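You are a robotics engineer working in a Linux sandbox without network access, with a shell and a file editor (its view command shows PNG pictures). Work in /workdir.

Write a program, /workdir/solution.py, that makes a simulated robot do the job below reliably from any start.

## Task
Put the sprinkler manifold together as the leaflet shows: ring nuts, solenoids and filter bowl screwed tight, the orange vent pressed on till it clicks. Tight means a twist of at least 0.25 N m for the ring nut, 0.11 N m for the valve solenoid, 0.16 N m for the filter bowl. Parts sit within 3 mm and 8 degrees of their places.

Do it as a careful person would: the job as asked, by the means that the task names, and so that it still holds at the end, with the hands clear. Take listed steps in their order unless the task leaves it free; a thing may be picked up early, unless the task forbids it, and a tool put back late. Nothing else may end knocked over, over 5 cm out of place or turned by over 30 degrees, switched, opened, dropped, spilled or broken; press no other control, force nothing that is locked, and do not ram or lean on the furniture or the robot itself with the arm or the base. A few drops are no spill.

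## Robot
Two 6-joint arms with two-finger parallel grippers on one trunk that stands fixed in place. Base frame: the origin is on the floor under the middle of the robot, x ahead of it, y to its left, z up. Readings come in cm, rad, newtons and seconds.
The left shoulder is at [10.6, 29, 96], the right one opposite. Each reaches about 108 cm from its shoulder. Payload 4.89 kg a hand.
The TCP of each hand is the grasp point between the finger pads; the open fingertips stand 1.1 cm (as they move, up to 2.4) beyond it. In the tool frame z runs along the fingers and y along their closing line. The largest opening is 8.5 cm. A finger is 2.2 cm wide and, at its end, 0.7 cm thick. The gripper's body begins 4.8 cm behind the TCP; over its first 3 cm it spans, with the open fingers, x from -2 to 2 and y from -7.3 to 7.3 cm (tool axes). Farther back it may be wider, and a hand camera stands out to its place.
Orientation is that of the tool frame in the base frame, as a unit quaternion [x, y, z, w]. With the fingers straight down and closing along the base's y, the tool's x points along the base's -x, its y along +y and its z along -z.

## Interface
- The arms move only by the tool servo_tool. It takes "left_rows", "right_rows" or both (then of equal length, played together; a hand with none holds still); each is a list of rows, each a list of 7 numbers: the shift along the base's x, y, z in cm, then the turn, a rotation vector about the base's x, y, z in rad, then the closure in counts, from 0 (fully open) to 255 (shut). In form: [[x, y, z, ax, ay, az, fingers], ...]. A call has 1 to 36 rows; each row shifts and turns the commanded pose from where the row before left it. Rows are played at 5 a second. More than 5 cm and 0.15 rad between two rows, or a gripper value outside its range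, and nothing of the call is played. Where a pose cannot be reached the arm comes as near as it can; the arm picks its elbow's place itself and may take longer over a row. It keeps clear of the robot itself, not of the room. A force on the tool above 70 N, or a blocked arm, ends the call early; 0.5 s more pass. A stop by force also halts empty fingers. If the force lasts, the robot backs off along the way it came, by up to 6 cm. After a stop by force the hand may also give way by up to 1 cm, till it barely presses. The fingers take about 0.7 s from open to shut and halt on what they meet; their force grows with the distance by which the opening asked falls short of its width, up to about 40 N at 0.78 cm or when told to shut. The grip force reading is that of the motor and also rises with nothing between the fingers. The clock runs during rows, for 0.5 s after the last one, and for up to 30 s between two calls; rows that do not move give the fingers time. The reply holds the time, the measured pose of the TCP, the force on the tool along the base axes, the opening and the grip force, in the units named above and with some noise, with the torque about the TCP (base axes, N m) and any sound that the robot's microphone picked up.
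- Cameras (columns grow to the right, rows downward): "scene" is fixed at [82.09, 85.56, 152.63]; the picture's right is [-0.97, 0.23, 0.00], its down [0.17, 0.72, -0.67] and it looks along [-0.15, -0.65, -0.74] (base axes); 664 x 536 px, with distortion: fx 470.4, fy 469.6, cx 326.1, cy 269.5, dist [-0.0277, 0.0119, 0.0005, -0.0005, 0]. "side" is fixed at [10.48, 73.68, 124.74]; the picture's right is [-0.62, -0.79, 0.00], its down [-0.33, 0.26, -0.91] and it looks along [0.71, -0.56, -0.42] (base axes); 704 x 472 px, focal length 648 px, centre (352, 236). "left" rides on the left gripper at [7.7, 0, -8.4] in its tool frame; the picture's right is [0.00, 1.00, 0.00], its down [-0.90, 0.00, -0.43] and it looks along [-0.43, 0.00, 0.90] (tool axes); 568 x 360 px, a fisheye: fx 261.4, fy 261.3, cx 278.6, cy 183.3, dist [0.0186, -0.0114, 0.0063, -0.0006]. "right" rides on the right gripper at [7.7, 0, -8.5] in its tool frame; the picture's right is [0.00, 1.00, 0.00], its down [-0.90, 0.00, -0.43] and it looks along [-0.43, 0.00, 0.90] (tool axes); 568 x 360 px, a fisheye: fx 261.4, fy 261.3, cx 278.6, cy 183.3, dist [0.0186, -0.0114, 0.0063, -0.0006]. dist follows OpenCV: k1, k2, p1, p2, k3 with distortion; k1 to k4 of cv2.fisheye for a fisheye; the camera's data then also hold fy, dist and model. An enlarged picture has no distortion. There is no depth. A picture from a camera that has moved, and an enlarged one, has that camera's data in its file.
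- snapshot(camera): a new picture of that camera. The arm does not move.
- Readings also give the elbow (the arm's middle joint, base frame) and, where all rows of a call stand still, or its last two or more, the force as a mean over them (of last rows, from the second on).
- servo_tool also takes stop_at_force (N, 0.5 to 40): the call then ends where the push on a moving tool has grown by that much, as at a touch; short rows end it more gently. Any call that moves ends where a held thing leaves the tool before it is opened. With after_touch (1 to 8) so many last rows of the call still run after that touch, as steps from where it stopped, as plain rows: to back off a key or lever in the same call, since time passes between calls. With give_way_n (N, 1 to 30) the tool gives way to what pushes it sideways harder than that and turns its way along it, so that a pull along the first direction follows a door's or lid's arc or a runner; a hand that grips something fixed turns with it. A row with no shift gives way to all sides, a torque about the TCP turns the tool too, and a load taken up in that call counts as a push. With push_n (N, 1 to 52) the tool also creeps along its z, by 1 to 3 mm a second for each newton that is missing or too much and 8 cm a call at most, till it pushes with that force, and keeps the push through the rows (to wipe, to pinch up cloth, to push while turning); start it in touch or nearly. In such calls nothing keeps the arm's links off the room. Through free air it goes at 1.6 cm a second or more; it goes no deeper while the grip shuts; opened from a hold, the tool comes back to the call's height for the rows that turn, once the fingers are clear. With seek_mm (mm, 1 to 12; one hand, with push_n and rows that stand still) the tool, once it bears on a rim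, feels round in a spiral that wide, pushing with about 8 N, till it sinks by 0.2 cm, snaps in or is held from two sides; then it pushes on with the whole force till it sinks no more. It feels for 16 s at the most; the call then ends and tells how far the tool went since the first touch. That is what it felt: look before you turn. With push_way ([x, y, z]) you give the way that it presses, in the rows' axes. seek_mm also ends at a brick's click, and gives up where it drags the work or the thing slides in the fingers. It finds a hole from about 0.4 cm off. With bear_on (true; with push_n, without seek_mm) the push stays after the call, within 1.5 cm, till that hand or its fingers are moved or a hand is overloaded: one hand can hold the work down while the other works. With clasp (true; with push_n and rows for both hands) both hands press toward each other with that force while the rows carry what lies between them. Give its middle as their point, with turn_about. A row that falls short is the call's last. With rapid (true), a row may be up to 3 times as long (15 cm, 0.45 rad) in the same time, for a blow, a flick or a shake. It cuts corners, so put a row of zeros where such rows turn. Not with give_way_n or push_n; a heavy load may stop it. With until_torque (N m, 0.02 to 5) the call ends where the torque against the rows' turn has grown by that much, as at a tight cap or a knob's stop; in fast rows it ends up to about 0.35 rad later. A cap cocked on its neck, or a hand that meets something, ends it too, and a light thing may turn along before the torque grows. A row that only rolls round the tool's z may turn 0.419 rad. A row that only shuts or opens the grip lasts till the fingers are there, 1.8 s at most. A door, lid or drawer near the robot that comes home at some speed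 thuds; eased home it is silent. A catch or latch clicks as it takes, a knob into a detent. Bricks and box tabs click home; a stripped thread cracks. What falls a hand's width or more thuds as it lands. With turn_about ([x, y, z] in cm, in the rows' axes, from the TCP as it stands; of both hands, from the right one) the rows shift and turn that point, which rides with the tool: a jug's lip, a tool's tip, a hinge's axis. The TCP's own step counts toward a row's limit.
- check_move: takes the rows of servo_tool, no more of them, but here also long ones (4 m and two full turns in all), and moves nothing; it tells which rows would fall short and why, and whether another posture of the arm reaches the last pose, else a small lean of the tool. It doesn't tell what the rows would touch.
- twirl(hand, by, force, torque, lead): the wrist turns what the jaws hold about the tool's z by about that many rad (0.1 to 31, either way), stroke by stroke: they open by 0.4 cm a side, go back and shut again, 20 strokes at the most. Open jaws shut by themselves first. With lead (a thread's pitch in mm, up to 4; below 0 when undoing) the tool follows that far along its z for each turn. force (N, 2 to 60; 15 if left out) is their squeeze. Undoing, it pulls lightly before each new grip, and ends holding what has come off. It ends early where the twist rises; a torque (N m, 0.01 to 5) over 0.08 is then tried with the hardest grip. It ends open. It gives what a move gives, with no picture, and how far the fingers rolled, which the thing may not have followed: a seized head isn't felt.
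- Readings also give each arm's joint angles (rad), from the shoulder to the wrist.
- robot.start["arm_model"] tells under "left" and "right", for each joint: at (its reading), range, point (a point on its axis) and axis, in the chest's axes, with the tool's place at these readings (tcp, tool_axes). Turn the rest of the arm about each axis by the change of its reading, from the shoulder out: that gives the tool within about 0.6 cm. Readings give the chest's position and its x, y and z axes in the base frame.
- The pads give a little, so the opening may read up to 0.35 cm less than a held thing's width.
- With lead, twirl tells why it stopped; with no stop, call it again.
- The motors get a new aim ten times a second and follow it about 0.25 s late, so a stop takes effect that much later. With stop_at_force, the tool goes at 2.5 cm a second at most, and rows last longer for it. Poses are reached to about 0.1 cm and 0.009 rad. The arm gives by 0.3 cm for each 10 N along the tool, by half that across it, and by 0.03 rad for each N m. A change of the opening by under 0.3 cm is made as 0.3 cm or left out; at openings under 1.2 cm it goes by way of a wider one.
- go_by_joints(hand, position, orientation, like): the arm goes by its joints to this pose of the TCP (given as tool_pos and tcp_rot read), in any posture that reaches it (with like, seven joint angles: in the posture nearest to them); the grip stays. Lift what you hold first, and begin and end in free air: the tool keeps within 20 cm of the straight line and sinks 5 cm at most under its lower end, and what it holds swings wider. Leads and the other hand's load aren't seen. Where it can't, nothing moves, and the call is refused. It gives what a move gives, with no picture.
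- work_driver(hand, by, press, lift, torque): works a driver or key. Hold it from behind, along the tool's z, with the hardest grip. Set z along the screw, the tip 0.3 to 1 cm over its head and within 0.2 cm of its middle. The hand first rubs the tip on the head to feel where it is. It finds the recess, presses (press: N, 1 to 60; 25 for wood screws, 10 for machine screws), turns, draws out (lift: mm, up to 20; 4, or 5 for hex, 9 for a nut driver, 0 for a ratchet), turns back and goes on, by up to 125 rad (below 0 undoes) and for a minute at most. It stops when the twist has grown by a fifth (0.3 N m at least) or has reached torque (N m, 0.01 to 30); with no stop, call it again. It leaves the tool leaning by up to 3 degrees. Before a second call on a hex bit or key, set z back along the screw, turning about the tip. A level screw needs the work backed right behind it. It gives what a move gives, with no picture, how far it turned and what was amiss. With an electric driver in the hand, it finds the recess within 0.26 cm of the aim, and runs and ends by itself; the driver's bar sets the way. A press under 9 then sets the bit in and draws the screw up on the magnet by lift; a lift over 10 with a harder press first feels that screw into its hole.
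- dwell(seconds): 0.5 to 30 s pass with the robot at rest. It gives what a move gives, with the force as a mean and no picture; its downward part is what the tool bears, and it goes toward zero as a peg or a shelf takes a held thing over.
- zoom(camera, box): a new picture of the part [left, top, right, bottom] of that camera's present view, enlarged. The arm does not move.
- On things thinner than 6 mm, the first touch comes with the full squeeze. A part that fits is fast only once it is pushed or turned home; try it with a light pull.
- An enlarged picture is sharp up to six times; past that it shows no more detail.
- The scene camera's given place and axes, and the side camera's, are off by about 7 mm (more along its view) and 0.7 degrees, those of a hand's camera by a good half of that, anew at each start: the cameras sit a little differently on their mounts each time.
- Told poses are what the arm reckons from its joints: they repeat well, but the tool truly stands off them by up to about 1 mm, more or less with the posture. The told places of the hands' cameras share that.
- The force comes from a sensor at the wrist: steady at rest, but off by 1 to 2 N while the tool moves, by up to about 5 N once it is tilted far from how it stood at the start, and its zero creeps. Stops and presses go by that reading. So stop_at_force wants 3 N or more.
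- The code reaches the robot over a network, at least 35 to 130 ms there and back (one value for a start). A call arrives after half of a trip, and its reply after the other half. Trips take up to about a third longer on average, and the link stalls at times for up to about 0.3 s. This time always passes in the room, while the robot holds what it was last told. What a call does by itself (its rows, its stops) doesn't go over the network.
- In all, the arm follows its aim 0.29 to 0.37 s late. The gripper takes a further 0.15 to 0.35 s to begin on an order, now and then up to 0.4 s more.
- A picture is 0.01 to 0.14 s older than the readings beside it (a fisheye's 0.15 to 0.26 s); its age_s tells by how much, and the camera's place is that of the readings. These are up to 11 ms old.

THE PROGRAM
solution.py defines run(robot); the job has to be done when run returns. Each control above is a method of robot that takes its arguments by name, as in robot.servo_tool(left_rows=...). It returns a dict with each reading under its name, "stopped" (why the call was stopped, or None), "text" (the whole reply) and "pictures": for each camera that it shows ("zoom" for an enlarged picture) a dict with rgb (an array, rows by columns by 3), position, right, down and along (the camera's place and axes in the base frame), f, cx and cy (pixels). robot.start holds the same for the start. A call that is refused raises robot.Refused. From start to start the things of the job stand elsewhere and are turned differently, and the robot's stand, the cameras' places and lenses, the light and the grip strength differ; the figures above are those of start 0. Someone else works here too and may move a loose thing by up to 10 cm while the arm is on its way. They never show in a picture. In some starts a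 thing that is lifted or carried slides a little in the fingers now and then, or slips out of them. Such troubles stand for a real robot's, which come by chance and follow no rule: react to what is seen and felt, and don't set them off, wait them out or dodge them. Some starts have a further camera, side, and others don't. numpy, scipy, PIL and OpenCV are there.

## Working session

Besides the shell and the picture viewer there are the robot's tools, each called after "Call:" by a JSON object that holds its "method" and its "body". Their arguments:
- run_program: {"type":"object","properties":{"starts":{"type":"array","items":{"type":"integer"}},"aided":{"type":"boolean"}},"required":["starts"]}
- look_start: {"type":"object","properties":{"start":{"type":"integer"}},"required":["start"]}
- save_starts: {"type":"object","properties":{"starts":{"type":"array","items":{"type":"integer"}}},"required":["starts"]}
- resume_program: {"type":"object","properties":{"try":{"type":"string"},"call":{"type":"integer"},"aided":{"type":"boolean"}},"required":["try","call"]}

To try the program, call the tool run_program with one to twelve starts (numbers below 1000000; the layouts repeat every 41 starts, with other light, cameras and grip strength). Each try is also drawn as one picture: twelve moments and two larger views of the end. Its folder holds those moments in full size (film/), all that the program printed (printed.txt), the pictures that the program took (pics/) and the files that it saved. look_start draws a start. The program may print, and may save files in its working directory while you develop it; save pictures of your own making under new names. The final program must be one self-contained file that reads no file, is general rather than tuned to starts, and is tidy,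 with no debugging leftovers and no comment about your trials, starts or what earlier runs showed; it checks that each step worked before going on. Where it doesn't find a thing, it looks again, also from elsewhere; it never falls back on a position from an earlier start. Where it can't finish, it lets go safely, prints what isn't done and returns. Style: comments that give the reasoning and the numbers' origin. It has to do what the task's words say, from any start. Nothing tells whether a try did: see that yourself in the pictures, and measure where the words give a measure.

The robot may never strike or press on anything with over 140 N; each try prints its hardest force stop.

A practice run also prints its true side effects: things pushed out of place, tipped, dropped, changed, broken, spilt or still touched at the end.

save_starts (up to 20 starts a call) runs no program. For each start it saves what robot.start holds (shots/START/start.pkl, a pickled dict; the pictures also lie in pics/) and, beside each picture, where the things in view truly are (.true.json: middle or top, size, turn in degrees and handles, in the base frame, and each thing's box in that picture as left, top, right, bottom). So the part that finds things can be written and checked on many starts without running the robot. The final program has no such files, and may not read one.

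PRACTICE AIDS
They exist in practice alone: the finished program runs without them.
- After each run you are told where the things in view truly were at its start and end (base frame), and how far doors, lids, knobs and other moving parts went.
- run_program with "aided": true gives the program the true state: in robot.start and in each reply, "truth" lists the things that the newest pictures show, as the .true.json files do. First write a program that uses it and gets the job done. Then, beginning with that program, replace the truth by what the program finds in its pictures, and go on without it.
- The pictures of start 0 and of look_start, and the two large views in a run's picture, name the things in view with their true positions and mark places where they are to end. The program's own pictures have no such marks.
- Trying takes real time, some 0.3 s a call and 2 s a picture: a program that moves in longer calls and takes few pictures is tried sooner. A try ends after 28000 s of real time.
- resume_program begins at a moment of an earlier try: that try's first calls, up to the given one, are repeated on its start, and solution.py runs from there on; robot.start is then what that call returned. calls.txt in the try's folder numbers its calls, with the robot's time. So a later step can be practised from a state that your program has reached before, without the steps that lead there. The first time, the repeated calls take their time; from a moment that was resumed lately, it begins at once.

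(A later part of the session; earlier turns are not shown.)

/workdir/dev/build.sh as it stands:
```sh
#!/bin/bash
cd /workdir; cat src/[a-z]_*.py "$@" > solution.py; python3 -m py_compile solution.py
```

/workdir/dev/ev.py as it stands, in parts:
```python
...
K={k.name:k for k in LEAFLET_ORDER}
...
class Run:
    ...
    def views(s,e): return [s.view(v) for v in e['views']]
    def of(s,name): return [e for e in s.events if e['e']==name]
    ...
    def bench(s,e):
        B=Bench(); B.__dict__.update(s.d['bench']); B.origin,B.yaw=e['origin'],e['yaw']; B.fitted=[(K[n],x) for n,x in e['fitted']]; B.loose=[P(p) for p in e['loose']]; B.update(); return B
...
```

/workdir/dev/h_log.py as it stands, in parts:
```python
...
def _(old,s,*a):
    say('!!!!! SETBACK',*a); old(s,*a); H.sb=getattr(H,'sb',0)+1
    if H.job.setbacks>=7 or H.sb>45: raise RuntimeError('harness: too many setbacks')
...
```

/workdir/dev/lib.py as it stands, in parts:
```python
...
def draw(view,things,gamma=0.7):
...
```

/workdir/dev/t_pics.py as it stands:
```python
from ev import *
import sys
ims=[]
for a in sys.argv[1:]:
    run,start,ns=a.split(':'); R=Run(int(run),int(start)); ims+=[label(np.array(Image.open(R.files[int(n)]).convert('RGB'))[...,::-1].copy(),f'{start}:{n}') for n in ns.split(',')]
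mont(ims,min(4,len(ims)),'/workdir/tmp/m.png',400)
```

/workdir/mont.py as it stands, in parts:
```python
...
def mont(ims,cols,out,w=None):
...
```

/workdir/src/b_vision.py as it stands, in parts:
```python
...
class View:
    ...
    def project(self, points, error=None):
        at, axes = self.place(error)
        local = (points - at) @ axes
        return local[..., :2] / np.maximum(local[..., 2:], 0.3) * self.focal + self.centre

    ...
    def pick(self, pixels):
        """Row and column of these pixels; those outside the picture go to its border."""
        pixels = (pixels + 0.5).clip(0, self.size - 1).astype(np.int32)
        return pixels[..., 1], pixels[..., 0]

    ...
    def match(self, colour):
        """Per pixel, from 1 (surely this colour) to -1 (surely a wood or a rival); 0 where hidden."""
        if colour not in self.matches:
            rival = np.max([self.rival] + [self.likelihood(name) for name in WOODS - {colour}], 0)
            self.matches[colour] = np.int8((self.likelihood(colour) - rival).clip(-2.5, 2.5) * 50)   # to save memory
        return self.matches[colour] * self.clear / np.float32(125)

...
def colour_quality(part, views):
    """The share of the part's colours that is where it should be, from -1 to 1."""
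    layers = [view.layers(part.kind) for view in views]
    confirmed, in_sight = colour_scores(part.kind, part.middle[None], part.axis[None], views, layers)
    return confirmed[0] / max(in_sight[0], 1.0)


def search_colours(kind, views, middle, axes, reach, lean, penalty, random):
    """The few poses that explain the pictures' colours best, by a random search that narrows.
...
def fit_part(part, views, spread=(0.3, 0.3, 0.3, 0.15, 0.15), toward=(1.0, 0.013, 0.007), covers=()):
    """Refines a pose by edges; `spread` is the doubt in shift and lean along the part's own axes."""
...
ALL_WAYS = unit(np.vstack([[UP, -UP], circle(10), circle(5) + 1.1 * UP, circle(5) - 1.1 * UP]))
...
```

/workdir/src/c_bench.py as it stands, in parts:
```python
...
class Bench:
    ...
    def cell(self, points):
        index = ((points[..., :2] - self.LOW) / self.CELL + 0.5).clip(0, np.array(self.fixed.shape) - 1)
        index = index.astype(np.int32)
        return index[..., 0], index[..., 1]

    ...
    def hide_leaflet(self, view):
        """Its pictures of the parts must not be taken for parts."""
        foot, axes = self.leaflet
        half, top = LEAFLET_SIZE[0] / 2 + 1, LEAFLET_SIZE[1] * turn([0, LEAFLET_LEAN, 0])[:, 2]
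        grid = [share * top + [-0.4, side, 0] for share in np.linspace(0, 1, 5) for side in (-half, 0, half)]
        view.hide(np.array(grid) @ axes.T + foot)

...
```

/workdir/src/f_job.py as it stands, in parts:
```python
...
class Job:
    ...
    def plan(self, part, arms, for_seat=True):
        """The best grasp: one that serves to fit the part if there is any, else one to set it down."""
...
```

Call:
{"method": "run_program", "body": {"starts": [107,108,109,134,125,130,137,143], "aided": true}}

```text
start 107: the program ran to its end; ended at 2252 s after 1042 calls; force stops 0; side effects: none; picture: runs/030_start107/film.png
truly, at the start (base frame, cm): sprinkler manifold middle [82.8, 17.7, 77.5], turned 13.0 degrees; valve diaphragm middle [81.4, 40.3, 76.2], turned 120.0 degrees; bonnet spring middle [78.7, 61.0, 75.1], turned -82.0 degrees; valve bonnet middle [73.1, 54.0, 76.6], turned -152.0 degrees; valve diaphragm middle [94.1, 37.9, 76.2], turned -139.0 degrees; bonnet spring middle [90.6, 44.6, 76.3], turned 132.0 degrees; valve bonnet middle [94.1, 57.2, 76.1], turned -113.0 degrees; filter screen middle [70.9, 47.5, 78.1], turned -175.0 degrees; ring nut middle [84.2, -4.2, 76.1], turned 176.0 degrees; valve solenoid middle [73.1, -13.5, 76.5], turned -146.0 degrees; ring nut middle [75.5, -21.0, 76.0], turned -73.0 degrees; valve solenoid middle [87.4, -10.3, 76.5], turned 170.0 degrees; filter bowl middle [91.0, -15.4, 78.5], turned -91.0 degrees; air vent middle [90.5, 0.5, 76.8], turned 5.0 degrees; parts board middle [82.0, 45.8, 75.0], turned -87.0 degrees; parts board middle [82.9, -9.6, 75.0], turned -91.0 degrees
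truly, at the end (base frame, cm): sprinkler manifold middle [82.7, 17.7, 77.5], turned 13.0 degrees; valve diaphragm middle [92.0, 17.4, 80.1], turned 38.0 degrees; bonnet spring middle [92.0, 17.3, 80.6], turned -122.0 degrees; valve bonnet middle [83.2, 15.4, 80.9], turned -90.0 degrees; valve diaphragm middle [83.2, 15.4, 80.1], turned 177.0 degrees; bonnet spring middle [83.3, 15.4, 80.6], turned 102.0 degrees; valve bonnet middle [91.9, 17.4, 80.9], turned 168.0 degrees; filter screen middle [74.5, 13.4, 81.9], turned 155.0 degrees; ring nut middle [83.2, 15.4, 80.1], turned 110.0 degrees; valve solenoid middle [90.5, 23.9, 81.4], turned -129.0 degrees; ring nut middle [92.0, 17.4, 80.1], turned -7.0 degrees; valve solenoid middle [81.7, 21.8, 81.4], turned -23.0 degrees; filter bowl middle [74.5, 13.3, 82.4], turned -68.0 degrees; air vent middle [72.9, 19.8, 80.6], turned -40.0 degrees; parts board middle [82.0, 45.8, 75.0], turned -87.0 degrees
fitted 13

start 108: the program ran to its end; ended at 2617 s after 1206 calls; force stops 0; side effects: none; picture: runs/030_start108/film.png
truly, at the start (base frame, cm): sprinkler manifold middle [77.8, 26.8, 77.5], turned 0.0 degrees; valve diaphragm middle [74.1, 49.0, 76.2], turned 52.0 degrees; bonnet spring middle [81.1, 54.6, 76.3], turned 5.0 degrees; valve bonnet middle [71.4, 59.8, 76.6], turned -16.0 degrees; valve diaphragm middle [93.1, 44.8, 75.9], turned -126.0 degrees; bonnet spring middle [96.9, 54.2, 75.1], turned -144.0 degrees; valve bonnet middle [84.3, 70.3, 75.4], turned -103.0 degrees; filter screen middle [75.6, 70.8, 76.9], turned 106.0 degrees; ring nut middle [73.4, 6.3, 76.1], turned 114.0 degrees; valve solenoid middle [85.7, 7.9, 76.5], turned -3.0 degrees; ring nut middle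 [71.5, -11.6, 75.6], turned -128.0 degrees; valve solenoid middle [89.1, -7.0, 76.5], turned -2.0 degrees; filter bowl middle [97.7, -7.9, 76.6], turned 40.0 degrees; air vent middle [97.0, 11.7, 75.4], turned 34.0 degrees; parts board middle [83.0, 56.5, 75.0], turned -90.0 degrees; parts board middle [83.0, -0.5, 75.0], turned -90.0 degrees
truly, at the end (base frame, cm): sprinkler manifold middle [77.6, 26.8, 77.5], turned 0.0 degrees; valve diaphragm middle [77.6, 24.4, 80.1], turned 37.0 degrees; bonnet spring middle [77.6, 24.4, 80.6], turned 20.0 degrees; valve bonnet middle [77.7, 24.4, 80.9], turned -46.0 degrees; valve diaphragm middle [86.6, 24.4, 80.1], turned -98.0 degrees; bonnet spring middle [84.7, 29.0, 76.8], turned -82.0 degrees; valve bonnet middle [84.3, 70.3, 75.4], turned -103.0 degrees; filter screen middle [68.6, 24.5, 81.9], turned -39.0 degrees; ring nut middle [77.6, 24.4, 80.1], turned 136.0 degrees; valve solenoid middle [77.7, 31.0, 81.4], turned 95.0 degrees; ring nut middle [72.9, -4.9, 76.1], turned -129.0 degrees; valve solenoid middle [86.7, 30.9, 81.4], turned 99.0 degrees; filter bowl middle [68.6, 24.5, 82.4], turned 130.0 degrees; air vent middle [68.7, 31.1, 80.6], turned 0.0 degrees
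fitted 10

start 109: the program ran to its end; ended at 2264 s after 1095 calls; force stops 0; side effects: none; picture: runs/030_start109/film.png
truly, at the start (base frame, cm): sprinkler manifold middle [80.9, 19.2, 77.5], turned 27.0 degrees; valve diaphragm middle [81.2, 41.2, 76.2], turned -166.0 degrees; bonnet spring middle [80.0, 61.5, 75.1], turned -178.0 degrees; valve bonnet middle [75.2, 60.2, 75.4], turned 92.0 degrees; valve diaphragm middle [92.2, 38.5, 76.2], turned 163.0 degrees; bonnet spring middle [97.7, 44.8, 75.1], turned -174.0 degrees; valve bonnet middle [85.9, 59.6, 75.7], turned 17.0 degrees; filter screen middle [81.9, 53.5, 78.1], turned -123.0 degrees; ring nut middle [71.3, -5.6, 76.1], turned 88.0 degrees; valve solenoid middle [87.7, -8.0, 76.5], turned -23.0 degrees; ring nut middle [73.9, -21.1, 76.1], turned 12.0 degrees; valve solenoid middle [86.9, -18.3, 76.5], turned 50.0 degrees; filter bowl middle [94.4, -14.8, 77.2], turned -97.0 degrees; air vent middle [100.7, -12.4, 75.6], turned 87.0 degrees; parts board middle [82.9, -11.7, 75.0], turned -83.0 degrees; parts board middle [83.0, 46.5, 75.0], turned -90.0 degrees
truly, at the end (base frame, cm): sprinkler manifold middle [80.8, 19.2, 77.5], turned 27.0 degrees; valve diaphragm middle [89.9, 21.1, 80.1], turned -138.0 degrees; bonnet spring middle [81.8, 17.1, 80.6], turned 107.0 degrees; valve bonnet middle [81.8, 17.1, 80.9], turned 17.0 degrees; valve diaphragm middle [81.8, 17.1, 80.1], turned 148.0 degrees; bonnet spring middle [100.4, 35.2, 74.8], turned 127.0 degrees; valve bonnet middle [85.9, 59.6, 75.7], turned 17.0 degrees; filter screen middle [73.8, 13.0, 81.9], turned -152.0 degrees; ring nut middle [81.8, 17.1, 80.1], turned 95.0 degrees; valve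 solenoid middle [78.9, 23.0, 81.4], turned -58.0 degrees; ring nut middle [73.9, -21.1, 76.1], turned 12.0 degrees; valve solenoid middle [86.9, 27.0, 81.4], turned 1.0 degrees; filter bowl middle [73.8, 13.1, 82.4], turned -65.0 degrees; air vent middle [70.8, 19.0, 80.6], turned 173.0 degrees
fitted 10

start 134: the program ran to its end; ended at 2365 s after 1123 calls; force stops 0; side effects: none; picture: runs/030_start134/film.png
truly, at the start (base frame, cm): sprinkler manifold middle [82.4, 19.1, 77.5], turned 162.0 degrees; valve diaphragm middle [72.0, 34.6, 75.8], turned 66.0 degrees; bonnet spring middle [83.9, 46.5, 76.3], turned -127.0 degrees; valve bonnet middle [92.5, 60.3, 75.4], turned -53.0 degrees; valve diaphragm middle [97.2, 44.9, 75.0], turned 55.0 degrees; bonnet spring middle [93.6, 37.9, 76.3], turned 96.0 degrees; valve bonnet middle [94.8, 52.6, 76.6], turned -20.0 degrees; filter screen middle [82.9, 61.3, 75.1], turned 4.0 degrees; ring nut middle [73.1, -1.4, 75.8], turned -138.0 degrees; valve solenoid middle [87.9, -7.2, 76.5], turned 34.0 degrees; ring nut middle [71.5, -16.9, 75.9], turned 145.0 degrees; valve solenoid middle [84.8, -13.2, 76.5], turned 177.0 degrees; filter bowl middle [92.3, -16.9, 78.5], turned -92.0 degrees; air vent middle [98.2, -8.5, 75.6], turned 118.0 degrees; parts board middle [83.0, 46.5, 75.0], turned -90.0 degrees
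truly, at the end (base frame, cm): sprinkler manifold middle [82.3, 19.2, 77.5], turned 162.0 degrees; valve diaphragm middle [83.0, 21.5, 80.1], turned 43.0 degrees; bonnet spring middle [74.4, 24.3, 80.6], turned -135.0 degrees; valve bonnet middle [74.5, 24.2, 80.9], turned -92.0 degrees; valve diaphragm middle [74.4, 24.2, 80.1], turned 56.0 degrees; bonnet spring middle [83.0, 21.6, 80.6], turned -8.0 degrees; valve bonnet middle [83.1, 21.5, 80.9], turned -35.0 degrees; filter screen middle [91.5, 18.7, 81.9], turned -44.0 degrees; ring nut middle [83.0, 21.4, 80.1], turned -129.0 degrees; valve solenoid middle [72.4, 17.9, 81.4], turned 80.0 degrees; ring nut middle [74.4, 24.2, 80.1], turned 171.0 degrees; valve solenoid middle [81.0, 15.2, 81.4], turned -100.0 degrees; filter bowl middle [91.6, 18.7, 82.4], turned -54.0 degrees; air vent middle [89.6, 12.4, 80.6], turned -136.0 degrees
truly, parts that move: spares carton back bottom flap turns from 90 (shut) to 0 (open) degrees: 0 at the start, 0 to 0 on the way, 0 at the end
fitted 13

start 125: the program ran to its end; ended at 2380 s after 1083 calls; force stops 0; side effects: none; picture: runs/030_start125/film.png
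truly, at the start (base frame, cm): sprinkler manifold middle [78.3, 19.0, 77.5], turned -18.0 degrees; valve diaphragm middle [76.8, 39.3, 76.2], turned -90.0 degrees; bonnet spring middle [81.2, 49.9, 76.3], turned 162.0 degrees; valve bonnet middle [72.8, 51.9, 76.6], turned -135.0 degrees; valve diaphragm middle [90.0, 35.9, 76.2], turned 101.0 degrees; bonnet spring middle [94.9, 41.0, 76.3], turned 179.0 degrees; valve bonnet middle [94.8, 59.1, 76.0], turned 170.0 degrees; filter screen middle [82.8, 56.7, 78.1], turned -180.0 degrees; ring nut middle [74.7, 1.3, 75.8], turned -28.0 degrees; valve solenoid middle [76.6, -6.2, 76.5], turned -64.0 degrees; ring nut middle [74.9, -21.8, 75.8], turned 81.0 degrees; valve solenoid middle [86.4, 5.2, 75.3], turned -118.0 degrees; filter bowl middle [95.4, -14.7, 77.2], turned 96.0 degrees; air vent middle [92.7, -7.0, 76.8], turned 44.0 degrees; parts board middle [84.0, -10.0, 75.0], turned -84.0 degrees; parts board middle [83.0, 46.5, 75.0], turned -90.0 degrees
truly, at the end (base frame, cm): sprinkler manifold middle [78.2, 19.1, 77.5], turned -18.0 degrees; valve diaphragm middle [77.4, 16.9, 80.1], turned -75.0 degrees; bonnet spring middle [77.3, 16.9, 80.6], turned 103.0 degrees; valve bonnet middle [77.4, 16.9, 80.9], turned -165.0 degrees; valve diaphragm middle [86.0, 14.1, 80.1], turned 86.0 degrees; bonnet spring middle [86.0, 14.1, 80.6], turned 75.0 degrees; valve bonnet middle [85.9, 14.1, 80.9], turned 164.0 degrees; filter screen middle [68.8, 19.6, 81.9], turned 144.0 degrees; ring nut middle [77.4, 16.9, 80.1], turned -9.0 degrees; valve solenoid middle [88.0, 20.4, 81.4], turned -98.0 degrees; ring nut middle [86.0, 14.1, 80.1], turned -163.0 degrees; valve solenoid middle [79.4, 23.1, 81.4],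 turned -130.0 degrees; filter bowl middle [68.9, 19.6, 82.4], turned -135.0 degrees; air vent middle [70.9, 25.9, 80.6], turned 177.0 degrees
fitted 13

start 130: the program ran to its end; ended at 2083 s after 1023 calls; force stops 0; side effects: valves diaphragm0 on the floor; valves spring1 on the floor; valves solenoid0 on the floor; valves bowl on the floor; picture: runs/030_start130/film.png
truly, at the start (base frame, cm): sprinkler manifold middle [84.2, 22.0, 77.5], turned -83.0 degrees; valve diaphragm middle [74.4, 39.8, 75.9], turned 77.0 degrees; bonnet spring middle [79.9, 49.0, 76.3], turned -10.0 degrees; valve bonnet middle [81.9, 54.1, 76.6], turned -163.0 degrees; valve diaphragm middle [95.7, 41.8, 75.9], turned -48.0 degrees; bonnet spring middle [97.3, 49.7, 75.1], turned -110.0 degrees; valve bonnet middle [72.9, 66.3, 75.4], turned -159.0 degrees; filter screen middle [89.9, 65.5, 76.9], turned -61.0 degrees; ring nut middle [87.7, -7.0, 76.1], turned -159.0 degrees; valve solenoid middle [85.1, -16.9, 76.5], turned -100.0 degrees; ring nut middle [74.5, -10.3, 76.1], turned -14.0 degrees; valve solenoid middle [80.6, -18.8, 75.3], turned -89.0 degrees; filter bowl middle [96.5, -11.7, 77.0], turned -69.0 degrees; air vent middle [99.3, -3.2, 75.6], turned 63.0 degrees; parts board middle [85.1, -6.0, 75.0], turned -94.0 degrees
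truly, at the end (base frame, cm): sprinkler manifold middle [83.9, 22.1, 77.5], turned -83.0 degrees; valve diaphragm middle [7.1, -70.2, 0.9], turned -2.0 degrees; bonnet spring middle [81.4, 21.8, 80.6], turned 5.0 degrees; valve bonnet middle [81.5, 21.8, 80.9], turned 94.0 degrees; valve diaphragm middle [81.5, 21.8, 80.1], turned -44.0 degrees; bonnet spring middle [51.2, 16.0, 0.8], turned 8.0 degrees; valve bonnet middle [81.7, 48.8, 76.6], turned -161.0 degrees; filter screen middle [81.3, 30.6, 82.1], turned -96.0 degrees; ring nut middle [87.7, -7.0, 76.1], turned -159.0 degrees; valve solenoid middle [84.0, -55.9, 1.3], turned 152.0 degrees; ring nut middle [81.6, 21.8, 80.1], turned 6.0 degrees; valve solenoid middle [88.1, 22.6, 81.4], turned -71.0 degrees; filter bowl middle [27.2, -1.9, 2.0], turned 44.0 degrees; air vent middle [99.3, -3.2, 75.6], turned 63.0 degrees
fitted 6

start 137: the program ran to its end; ended at 2438 s after 1117 calls; force stops 0; side effects: none; picture: runs/030_start137/film.png
truly, at the start (base frame, cm): sprinkler manifold middle [81.6, 18.3, 77.5], turned -62.0 degrees; valve diaphragm middle [88.5, 39.4, 76.2], turned -81.0 degrees; bonnet spring middle [72.8, 42.5, 76.3], turned 58.0 degrees; valve bonnet middle [71.7, 50.3, 76.6], turned 21.0 degrees; valve diaphragm middle [99.2, 46.3, 75.0], turned 144.0 degrees; bonnet spring middle [89.2, 46.1, 76.3], turned -90.0 degrees; valve bonnet middle [77.5, 60.6, 75.4], turned -51.0 degrees; filter screen middle [83.6, 60.5, 75.1], turned -175.0 degrees; ring nut middle [76.5, -5.4, 76.1], turned -94.0 degrees; valve solenoid middle [86.6, -1.7, 76.5], turned -177.0 degrees; ring nut middle [70.4, -20.6, 75.7], turned 13.0 degrees; valve solenoid middle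 [84.9, -11.9, 76.5], turned 87.0 degrees; filter bowl middle [91.2, -17.8, 78.5], turned -94.0 degrees; air vent middle [92.9, -10.9, 76.8], turned 89.0 degrees; parts board middle [83.5, -11.6, 75.0], turned -94.0 degrees; parts board middle [83.0, 46.5, 75.0], turned -90.0 degrees
truly, at the end (base frame, cm): sprinkler manifold middle [81.6, 18.2, 77.5], turned -63.0 degrees; valve diaphragm middle [83.6, 9.2, 80.1], turned -111.0 degrees; bonnet spring middle [83.6, 9.2, 80.6], turned 28.0 degrees; valve bonnet middle [79.5, 17.1, 80.9], turned -104.0 degrees; valve diaphragm middle [79.5, 17.1, 80.1], turned -135.0 degrees; bonnet spring middle [79.5, 17.1, 80.6], turned -71.0 degrees; valve bonnet middle [83.6, 9.2, 80.9], turned 44.0 degrees; filter screen middle [75.3, 25.2, 81.9], turned -134.0 degrees; ring nut middle [83.5, 9.1, 80.1], turned -68.0 degrees; valve solenoid middle [89.4, 12.2, 81.4], turned -74.0 degrees; ring nut middle [79.4, 17.2, 80.1], turned 29.0 degrees; valve solenoid middle [85.3, 20.2, 81.4], turned -159.0 degrees; filter bowl middle [75.3, 25.2, 82.4], turned -126.0 degrees; air vent middle [81.2, 28.2, 80.6], turned 132.0 degrees
fitted 13

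start 143: the program ran to its end; ended at 2541 s after 1259 calls; force stops 0; side effects: none; picture: runs/030_start143/film.png
truly, at the start (base frame, cm): sprinkler manifold middle [82.4, 15.2, 77.5], turned 9.0 degrees; valve diaphragm middle [73.6, 34.8, 75.9], turned -85.0 degrees; bonnet spring middle [72.1, 41.8, 76.3], turned -55.0 degrees; valve bonnet middle [79.6, 53.4, 76.6], turned -157.0 degrees; valve diaphragm middle [90.8, 41.5, 76.2], turned -86.0 degrees; bonnet spring middle [96.9, 38.3, 74.8], turned -91.0 degrees; valve bonnet middle [87.4, 47.9, 76.7], turned -97.0 degrees; filter screen middle [90.4, 59.4, 76.9], turned 126.0 degrees; ring nut middle [79.7, -8.5, 76.1], turned -4.0 degrees; valve solenoid middle [87.3, 0.1, 76.5], turned 101.0 degrees; ring nut middle [72.9, 0.5, 75.8], turned 164.0 degrees; valve solenoid middle [72.2, -9.7, 76.5], turned 60.0 degrees; filter bowl middle [91.2, -16.1, 78.5], turned -90.0 degrees; air vent middle [98.8, -13.5, 75.6], turned 18.0 degrees; parts board middle [83.0, 46.5, 75.0], turned -90.0 degrees; parts board middle [83.0, -10.5, 75.0], turned -90.0 degrees
truly, at the end (base frame, cm): sprinkler manifold middle [82.2, 15.3, 77.5], turned 9.0 degrees; valve diaphragm middle [82.6, 13.0, 80.1], turned -74.0 degrees; bonnet spring middle [82.6, 12.9, 80.6], turned -135.0 degrees; valve bonnet middle [82.6, 12.9, 80.9], turned 174.0 degrees; valve diaphragm middle [91.4, 14.3, 80.1], turned -129.0 degrees; bonnet spring middle [91.4, 14.3, 80.6], turned -104.0 degrees; valve bonnet middle [91.5, 14.4, 80.9], turned -126.0 degrees; filter screen middle [73.7, 11.6, 81.9], turned -143.0 degrees; ring nut middle [91.5, 14.3, 80.1], turned -63.0 degrees; valve solenoid middle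 [81.6, 19.5, 81.4], turned -163.0 degrees; ring nut middle [82.6, 12.9, 80.1], turned -39.0 degrees; valve solenoid middle [90.5, 20.8, 81.4], turned 29.0 degrees; filter bowl middle [61.2, 12.3, 75.8], turned 99.0 degrees; air vent middle [72.7, 18.1, 80.6], turned 123.0 degrees
fitted 12
```

```bash
cd /workdir; dev/build.sh; for s in 108 109 130 143; do echo == $s; grep -E "DROP|LOST|SETBACK|ROUGH|make_room" runs/030_start$s/log.txt | grep -v "harness drop" | sed -e 's/array//g' -e 's/  */ /g' -e 's/!!!!! SETBACK/!/'| cut -c1-130; done
```

```text
== 108
 191 c92 DROP diaphragm from [86.79 22.54 85.41] to [85.8 23. 81.2] tilt 0 local [ 7.99 -3.56 7.2 ]
 344 c167 DROP spring from [93.76 44.98 80.33] to [95.4 42.4 74.8] tilt 90 local [17.65 15.83 0.86]
 500 c244 DROP spring from [86.98 27.84 86.03] to [84.8 29.3 76.8] tilt 90 local [7.01 2.73 2.76]
 565 c273 make_room
 593 c287 make_room
 623 c301 make_room
 652 c316 make_room
 685 c331 make_room
 713 c346 make_room
 740 c361 make_room
 768 c375 make_room
 797 c390 make_room
 824 c404 make_room
 852 c418 make_room
 878 c432 make_room
 905 c447 make_room
 996 c489 make_room
 1014 c496 LOST spring
 1156 c567 DROP ring nut from [72.12 -5.97 81.65] to [74.8 -3.8 76.1] tilt 0 local [ -3.03 -30.34 2.07]
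 1853 c854 DROP filter screen from [74.98 52.77 81.51] to [79.5 55.7 76.3] tilt 90 local [ 1.62 29.08 2.28]
 2029 c946 DROP filter bowl from [89.76 1.34 80.36] to [86.8 1. 77.2] tilt 94 local [ 9.25 -25.6 3.15]
 2206 c1035 ! the part slipped out of the fingers
== 109
 126 c60 DROP diaphragm from [83.45 36.6 83.22] to [83.3 36.1 76.2] tilt 0 local [ 9.66 13.94 2.23]
 263 c136 DROP diaphragm from [86.8 25.64 83.71] to [87.1 26.3 81. ] tilt 0 local [8.65 3.45 7.01]
 444 c236 DROP spring from [97.24 40.59 79.47] to [100.4 35.2 74.8] tilt 90 local [24.54 5.4 0.79]
 642 c333 ! no spring is to be seen
 827 c423 ! no spring is to be seen
 827 c423 LOST spring
 906 c464 DROP bonnet from [78.6 38.29 78.51] to [78.5 38.2 76.6] tilt 0 local [ 6.34 17.93 2.56]
 1198 c595 DROP solenoid from [86.41 12.05 85.6 ] to [98. 6. 75.3] tilt 90 local [ 9.28 -19.66 1.25]
 1536 c753 DROP solenoid from [82.88 -3.94 79.99] to [73. 4.9 75.3] tilt 90 local [-13.51 -9.36 1.25]
 2134 c1027 DROP air vent from [87.16 7.8 92.29] to [89.2 10.5 75.6] tilt 0 local [ 3.48 -11.69 1.54]
== 130
 130 c60 DROP diaphragm from [77.72 29.82 85.43] to [73.8 30.8 74.9] tilt 132 local [-10.13 -9.13 0.95]
 287 c146 pick left ROUGH hand tilt 51 held [ 0. -0.85 3.43] lean 180 w0.4
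 306 c154 ! the part slipped out of the fingers
 367 c184 pick left ROUGH hand tilt 51 held [ 0. -0.85 3.43] lean 180 w0.4
 392 c198 DROP diaphragm from [80.35 23.33 85.16] to [81.8 21.7 80.1] tilt 0 local [-0.08 -2.33 6.16]
 542 c265 ! no diaphragm is to be seen
 691 c331 ! no diaphragm is to be seen
 691 c331 LOST diaphragm
 778 c372 DROP spring from [81.61 15.48 84.06] to [60. 15.9 73.5] tilt 86 local [ 2.92 -24.69 -0.43]
 916 c447 DROP bonnet from [78.84 45.25 82.56] to [81.7 49.9 76.8] tilt 6 local [-28.08 1.08 2.89]
 1543 c735 ! no solenoid is to be seen
 1706 c819 ! no solenoid is to be seen
 1706 c819 LOST solenoid
 1838 c890 DROP filter bowl from [78.24 30.22 91.01] to [29.4 1.7 2. ] tilt 94 local [ 13.57 -56.48 -72.02]
 1955 c956 ! no filter bowl is to be seen
 2076 c1022 ! no filter bowl is to be seen
 2076 c1022 LOST filter bowl
== 143
 135 c61 DROP diaphragm from [78.19 16.96 84.74] to [78. 16.6 77. ] tilt 0 local [-4.24 2.12 2.98]
 273 c137 DROP diaphragm from [90.63 14.86 84.86] to [91.5 15.5 81.2] tilt 0 local [ 8.95 -1.05 7.18]
 397 c200 DROP spring from [83.14 17.91 83.73] to [86.3 19.4 76.8] tilt 90 local [4.43 3.63 2.82]
 779 c407 DROP ring nut from [85.78 13.75 88.77] to [83.1 34.3 75.7] tilt 161 local [ 3.59 18.85 1.68]
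 1076 c539 DROP ring nut from [80.97 -4.21 80.13] to [79.7 -3.5 76.5] tilt 9 local [ -5.32 -18.13 2.39]
 1322 c638 DROP solenoid from [77.42 2.71 79.69] to [82.1 6.2 75.3] tilt 90 local [-1.61 -8.88 1.28]
 1611 c771 DROP solenoid from [90.11 21.08 86.06] to [81.6 19.5 81.4] tilt 0 local [-0.04 4.3 7.32]
 1882 c899 DROP filter screen from [70.6 22.44 87.51] to [71.4 28.2 75.1] tilt 90 local [-8.77 14.45 1.03]
 2057 c993 DROP filter bowl from [72.65 10.57 92.21] to [62.4 4.4 75.8] tilt 90 local [-21.34 -7.68 1.7 ]
 2174 c1059 ! no filter bowl is to be seen
 2293 c1125 ! no filter bowl is to be seen
 2293 c1125 LOST filter bowl
 2367 c1166 DROP air vent from [85.5 0.3 81.85] to [87.2 2.7 75.4] tilt 85 local [ 2.87 -13.23 1.3 ]
```

```bash
cd /workdir; awk '$1>=444 && $1<=650' runs/030_start109/log.txt | grep -v "man q" | sed -e 's/array//g' -e 's/  */ /g' | cut -c1-150; echo; awk '$1>=2057 && $1<=2180' runs/030_start143/log.txt | grep -v "man q" | sed -e 's/array//g' -e 's/  */ /g' | cut -c1-150; cat dev/t_track.py; cd dev; python3 t_track.py 30 130 "valve solenoid" | head -30
```

```text
 444 c236 DROP spring from [97.24 40.59 79.47] to [100.4 35.2 74.8] tilt 90 local [24.54 5.4 0.79]
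 444 c236 !!!!! SETBACK harness drop
 444 c236 search
 471 c253 parts bon(75,60) bon(86,60) nut(71,-6) nut(74,-21) bow(95,-15) scr(82,54) ven(101,-12) sol(88,-8) sol(87,-18)
 497 c259 examine spring left NONE [91.01 18.35 79.52] tilt 43 e0.34 c0.38 err (([ 9.11, 1.25, -1.08]), 0) seat [ 0.95 -2.88 -1.02] pic94
 505 c265 examine spring left NONE [92.29 23.28 79.59] tilt 71 e0.30 c0.47 err (([10.39, 6.18, -1.01]), 0) seat [ 2.22 2.03 -0.95] pic97
 512 c271 examine spring left NONE [91.03 18.15 79.3 ] tilt 52 e0.41 c0.43 err (([ 9.13, 1.05, -1.3 ]), 0) seat [ 0.97 -3.08 -1.24] pic100
 512 c271 search
 539 c287 parts bon(75,60) bon(86,60) ven(101,-12) nut(71,-6) nut(74,-21) bow(95,-15) scr(82,54) sol(87,-18) sol(88,-8)
 565 c293 examine spring left NONE [92.03 23.3 80.31] tilt 70 e0.47 c0.10 err (([10.13, 6.2 , -0.29]), 0) seat [ 1.96 2.08 -0.23] pic110
 565 c293 search
 592 c309 parts bon(75,60) bon(86,60) nut(71,-6) nut(74,-21) scr(82,54) ven(101,-12) bow(95,-15) sol(87,-18) spr(95,23) sol(88,-8)
 618 c315 examine spring left NONE [92.39 22.95 79.59] tilt 40 e0.31 c0.37 err (([10.49, 5.85, -1.01]), 0) seat [ 2.34 1.71 -0.97] pic120
 627 c321 examine spring left NONE [94.11 22.22 76.65] tilt 48 e0.35 c0.38 err (([12.21, 5.12, -3.95]), 0) pic123
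 634 c327 examine spring left NONE [86.1 19.07 77.37] tilt 87 e0.96 c0.52 err (([ 4.2 , 1.97, -3.23]), 0) pic126
 642 c333 examine spring left NONE [72.54 12.98 79.44] tilt 77 e0.45 c0.37 err (([-9.36, -4.12, -1.16]), 0) pic129
 642 c333 !!!!! SETBACK no spring is to be seen
 642 c333 search

 2057 c993 DROP filter bowl from [72.65 10.57 92.21] to [62.4 4.4 75.8] tilt 90 local [-21.34 -7.68 1.7 ]
 2057 c993 !!!!! SETBACK harness drop
 2057 c993 search
 2081 c1009 parts ven(99,-13)
 2092 c1015 examine filter bowl left NONE [74.3 11.47 83.49] tilt 0 e0.26 c-1.00 err (([13.1 , -0.83, 7.69]), 89) seat [ 0.56 -0.05 0.97] pic319
 2092 c1015 search
 2121 c1031 parts ven(99,-13)
 2133 c1037 examine filter bowl left NONE [73.65 11.57 82.62] tilt 0 e0.25 c-1.00 err (([12.45, -0.73, 6.82]), 89) seat [-0.09 0.01 0.09] pic329
 2133 c1037 search
 2162 c1053 parts ven(99,-13)
 2174 c1059 examine filter bowl left NONE [73.65 11.57 82.58] tilt 0 e0.27 c-1.00 err (([12.45, -0.73, 6.78]), 89) seat [-0.09 0.02 0.08] pic339
 2174 c1059 !!!!! SETBACK no filter bowl is to be seen
 2174 c1059 search
from ev import *
import sys
run,start,name=int(sys.argv[1]),int(sys.argv[2]),sys.argv[3]
R=Run(run,start); last=None
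for e in R.events:
    T=[(tuple(t['centre']),t.get('tilt')) for t in e['truth'] if name in t['name']]
    for t in T:
        seen=globals().setdefault('seen',[])
        if not any(np.linalg.norm(np.subtract(t[0],s))<0.25 for s in seen):
            seen.append(t[0]); print(e['call'],e['e'],[v['n'] for v in e.get('views',[])][:1],t)
40 parts [0] ((85.1, -16.9, 76.5), 90)
40 parts [0] ((80.6, -18.8, 75.3), 90)
570 load [212] ((82.5, -55.1, 1.3), 90)
570 load [212] ((80.6, -18.7, 77.1), 90)
574 load [213] ((84.0, -55.9, 1.3), 90)
574 load [213] ((79.0, -1.9, 78.6), 0)
591 pre [217] ((78.9, -2.0, 77.6), 0)
594 load [218] ((78.9, -2.0, 79.6), 0)
597 load [219] ((88.1, 22.5, 83.6), 0)
610 man [221] ((88.1, 22.6, 81.8), 0)
644 man [225] ((88.1, 22.6, 81.4), 0)
```

```bash
cd /workdir; awk '$1>=1130 && $1<=1230' runs/030_start130/log.txt | grep -v "man q" | sed -e 's/array//g' -e 's/  */ /g' | cut -c1-170; cd dev; python3 t_pics.py 30:130:208,209,211,212 30:109:88,89,90,91
```

```text
 1133 c535 ~ twirl {'by': 15, 'force': 15, 'torque': 0.2, 'lead': 3} the twist at the wrist rose to the torque asked for ['fingers rolled: 11.798', 'strokes: 6'] [81.6 21
 1159 c549 twists 0.00* 0.19 0.13 0.39
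 1167 c556 examine ring nut left OK [81.45 21.67 80.09] tilt 0 e0.82 c0.63 err (([-0.15, -0.13, -0.01]), 0) seat [0.01 0. 0.02] pic205
 1167 c556 ===== solenoid
 1183 c563 examine solenoid right OK [ 80.52 -18.74 75.35] tilt 90 e0.84 c0.67 err (([-0.08, 0.06, 0.05]), 90) pic208
 1183 c563 pick right stage hand tilt 33 held [-0.23 0. 2.37] lean 60 w2.6
 1192 c567 pre e0.88 c0.30 d [ 0. -0. 0.01] err (([-0.08, 0.06, 0.05]), 90) gap 3.68 pic211
 1200 c570 ~ servo {'stop_at_force': 10} None ['heard: thud, thud'] [ 79.19 -19.22 79.07] F [ 0.6 3.5 -1.9] Mz -0.23 gap 2.6
 1200 c571 load e0.71 d [ 0.02 -0.01 0.01] turned 0.1 tilt 90 err(tool) (([ 0.04, 0.05, -0.16]), 90) gap 2.6 pic212
 1200 c571 set_down
 1208 c575 load e0.75 d [0.04 0. 0.02] turned 0.1 tilt 0 err(tool) (([ 0.13, -0. , -0.15]), 0) gap 2.56 pic213
 1212 c577 ~ servo {'stop_at_force': 4} the force on the tool changed by as much as was asked; the c [] [79.91 -3.67 79.08] F [0. 2.2 0.3] Mz 0.19 gap 2.56
 1212 c577 lowered [78.95 -1.99 77.78] low 1.43 rest 5.4 tilt 0
 1229 c587 examine solenoid left OK [78.78 -2.09 77.63] tilt 0 e0.85 c0.49 err (([-0.12, -0.09, 0.03]), 0) pic214
 1229 c587 pick left SEAT hand tilt 0 held [0. 0. 2.07] lean 0 w2.6
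```

View /workdir/tmp/m.png

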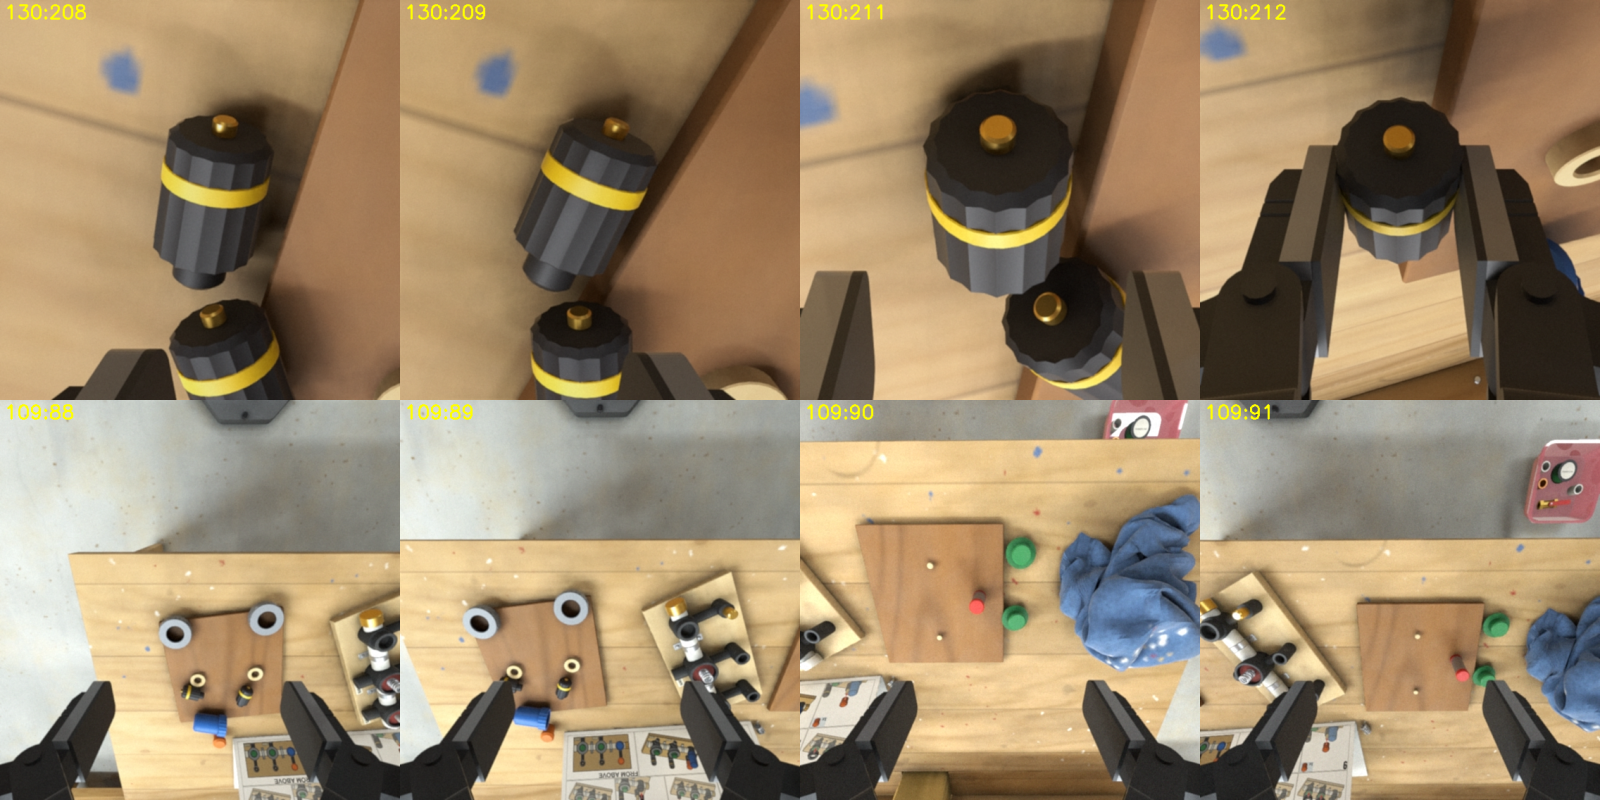

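```bash
cd /workdir/dev; cat > t_nf.py <<'E'
from ev import *
import sys
run,start,call,kind=int(sys.argv[1]),int(sys.argv[2]),int(sys.argv[3]),K[sys.argv[4]]; at=np.array(list(map(float,sys.argv[5:8])))
R=Run(run,start); ims=[]
for e in [e for e in R.of('parts') if e['call']>=call][:2]:
    B=R.bench(e); views=R.views(e); [B.hide_leaflet(v) for v in views]
    print('open',B.open[B.cell(at)],'fixed',B.fixed[B.cell(at)],'leaflet',B.leaflet[0],B.leaflet[1][:,0])
    for v in views:
        u=v.project(at)
        if (u>0).all() and (u<v.size).all():
            im=np.pad(draw(v,[]),((40,40),(40,40),(0,0))); x,y=u.astype(int); ims.append(cv2.resize(im[y:y+80,x:x+80],(300,300)))
            print('  view',u,v.clear[v.pick(u)],v.match(kind.paint[0][1])[v.pick(u)])
    sh=[v for v in views if v.clear[v.pick(v.project(at))]]
    if sh:
        p=search_colours(kind,sh,at,ALL_WAYS,1.2,.45,B.unrest,np.random.default_rng(0))[0]; p,ed=fit_part(p,sh); print(p.middle,p.axis,ed,colour_quality(p,sh))
    for h in np.arange(1,kind.height+1.2,1.4):
        patch=B.plan(views,kind.paint[0][1],B.level+h)[0].clip(0,1)*(B.open>.8); s=np.sqrt(kind.area)/B.CELL
        r=cv2.GaussianBlur(patch,(0,0),.3*s)-cv2.GaussianBlur(patch,(0,0),.9*s); i,j=B.cell(at); print(' resp',round(h,1),r[i-6:i+7,j-6:j+7].max().round(3),end='')
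    print()
mont(ims,min(6,len(ims)),sys.argv[8],260)
E
python3 t_nf.py 30 109 250 spring 100.4 35.2 74.8 ../tmp/a.png; python3 t_nf.py 30 143 1000 "filter bowl" 61.2 12.3 75.8 ../tmp/b.png; python3 -c "
import cv2,numpy as np
a,b=cv2.imread('../tmp/a.png'),cv2.imread('../tmp/b.png'); w=max(a.shape[1],b.shape[1]); cv2.imwrite('../tmp/m.png',np.vstack([np.pad(x,((0,0),(0,w-x.shape[1]),(0,0))) for x in (a,b)]))"
```

```text
open 0.0 fixed 78.20186268507555 leaflet [100.4  13.   74. ] [1.   0.08 0.  ]
  view [509.7  465.33] False 0.0
  view [131.8 403. ] False 0.0
  view [234.08 465.92] False 0.0
  view [325.54 415.21] False 0.0
  view [422.14 464.19] False 0.0
 resp 1.0 0.14 resp 2.4 0.069
open 0.0 fixed 78.20186268507555 leaflet [100.4  13.   74. ] [1.   0.08 0.  ]
  view [488.03 443.  ] False 0.0
  view [ 85.91 374.01] True 1.0
  view [200.01 441.55] True 1.0
  view [291.81 385.78] False 0.0
  view [395.9  439.74] False 0.0
[100.67  35.12  75.05] [-0.8  -0.47  0.37] 0.521642804145813 0.7317307987445302
 resp 1.0 0.131 resp 2.4 0.067
open 0.4 fixed 74.01542025464344 leaflet [102.  28.  74.] [ 0.99 -0.16  0.  ]
  view [462.12 218.82] True 1.0
  view [316.45 199.46] True 1.0
  view [181.81 197.36] True 1.0
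[61.18 12.27 75.99] [ 0.99  0.14 -0.05] 0.47160860896110535 0.8780437763622875
 resp 1.0 0.37 resp 2.4 0.4 resp 3.8 0.32 resp 5.2 0.205 resp 6.6 0.095
open 0.4 fixed 74.01542025464344 leaflet [102.  28.  74.] [ 0.99 -0.16  0.  ]
  view [552.19 219.25] True 1.0
  view [410.1  198.82] True 1.0
  view [102.59  78.79] True 1.0
  view [278.57 196.93] True 1.0
[61.23 12.2  75.98] [ 0.99  0.13 -0.03] 0.43097829818725586 0.852707778976712
 resp 1.0 0.364 resp 2.4 0.399 resp 3.8 0.331 resp 5.2 0.231 resp 6.6 0.108
```

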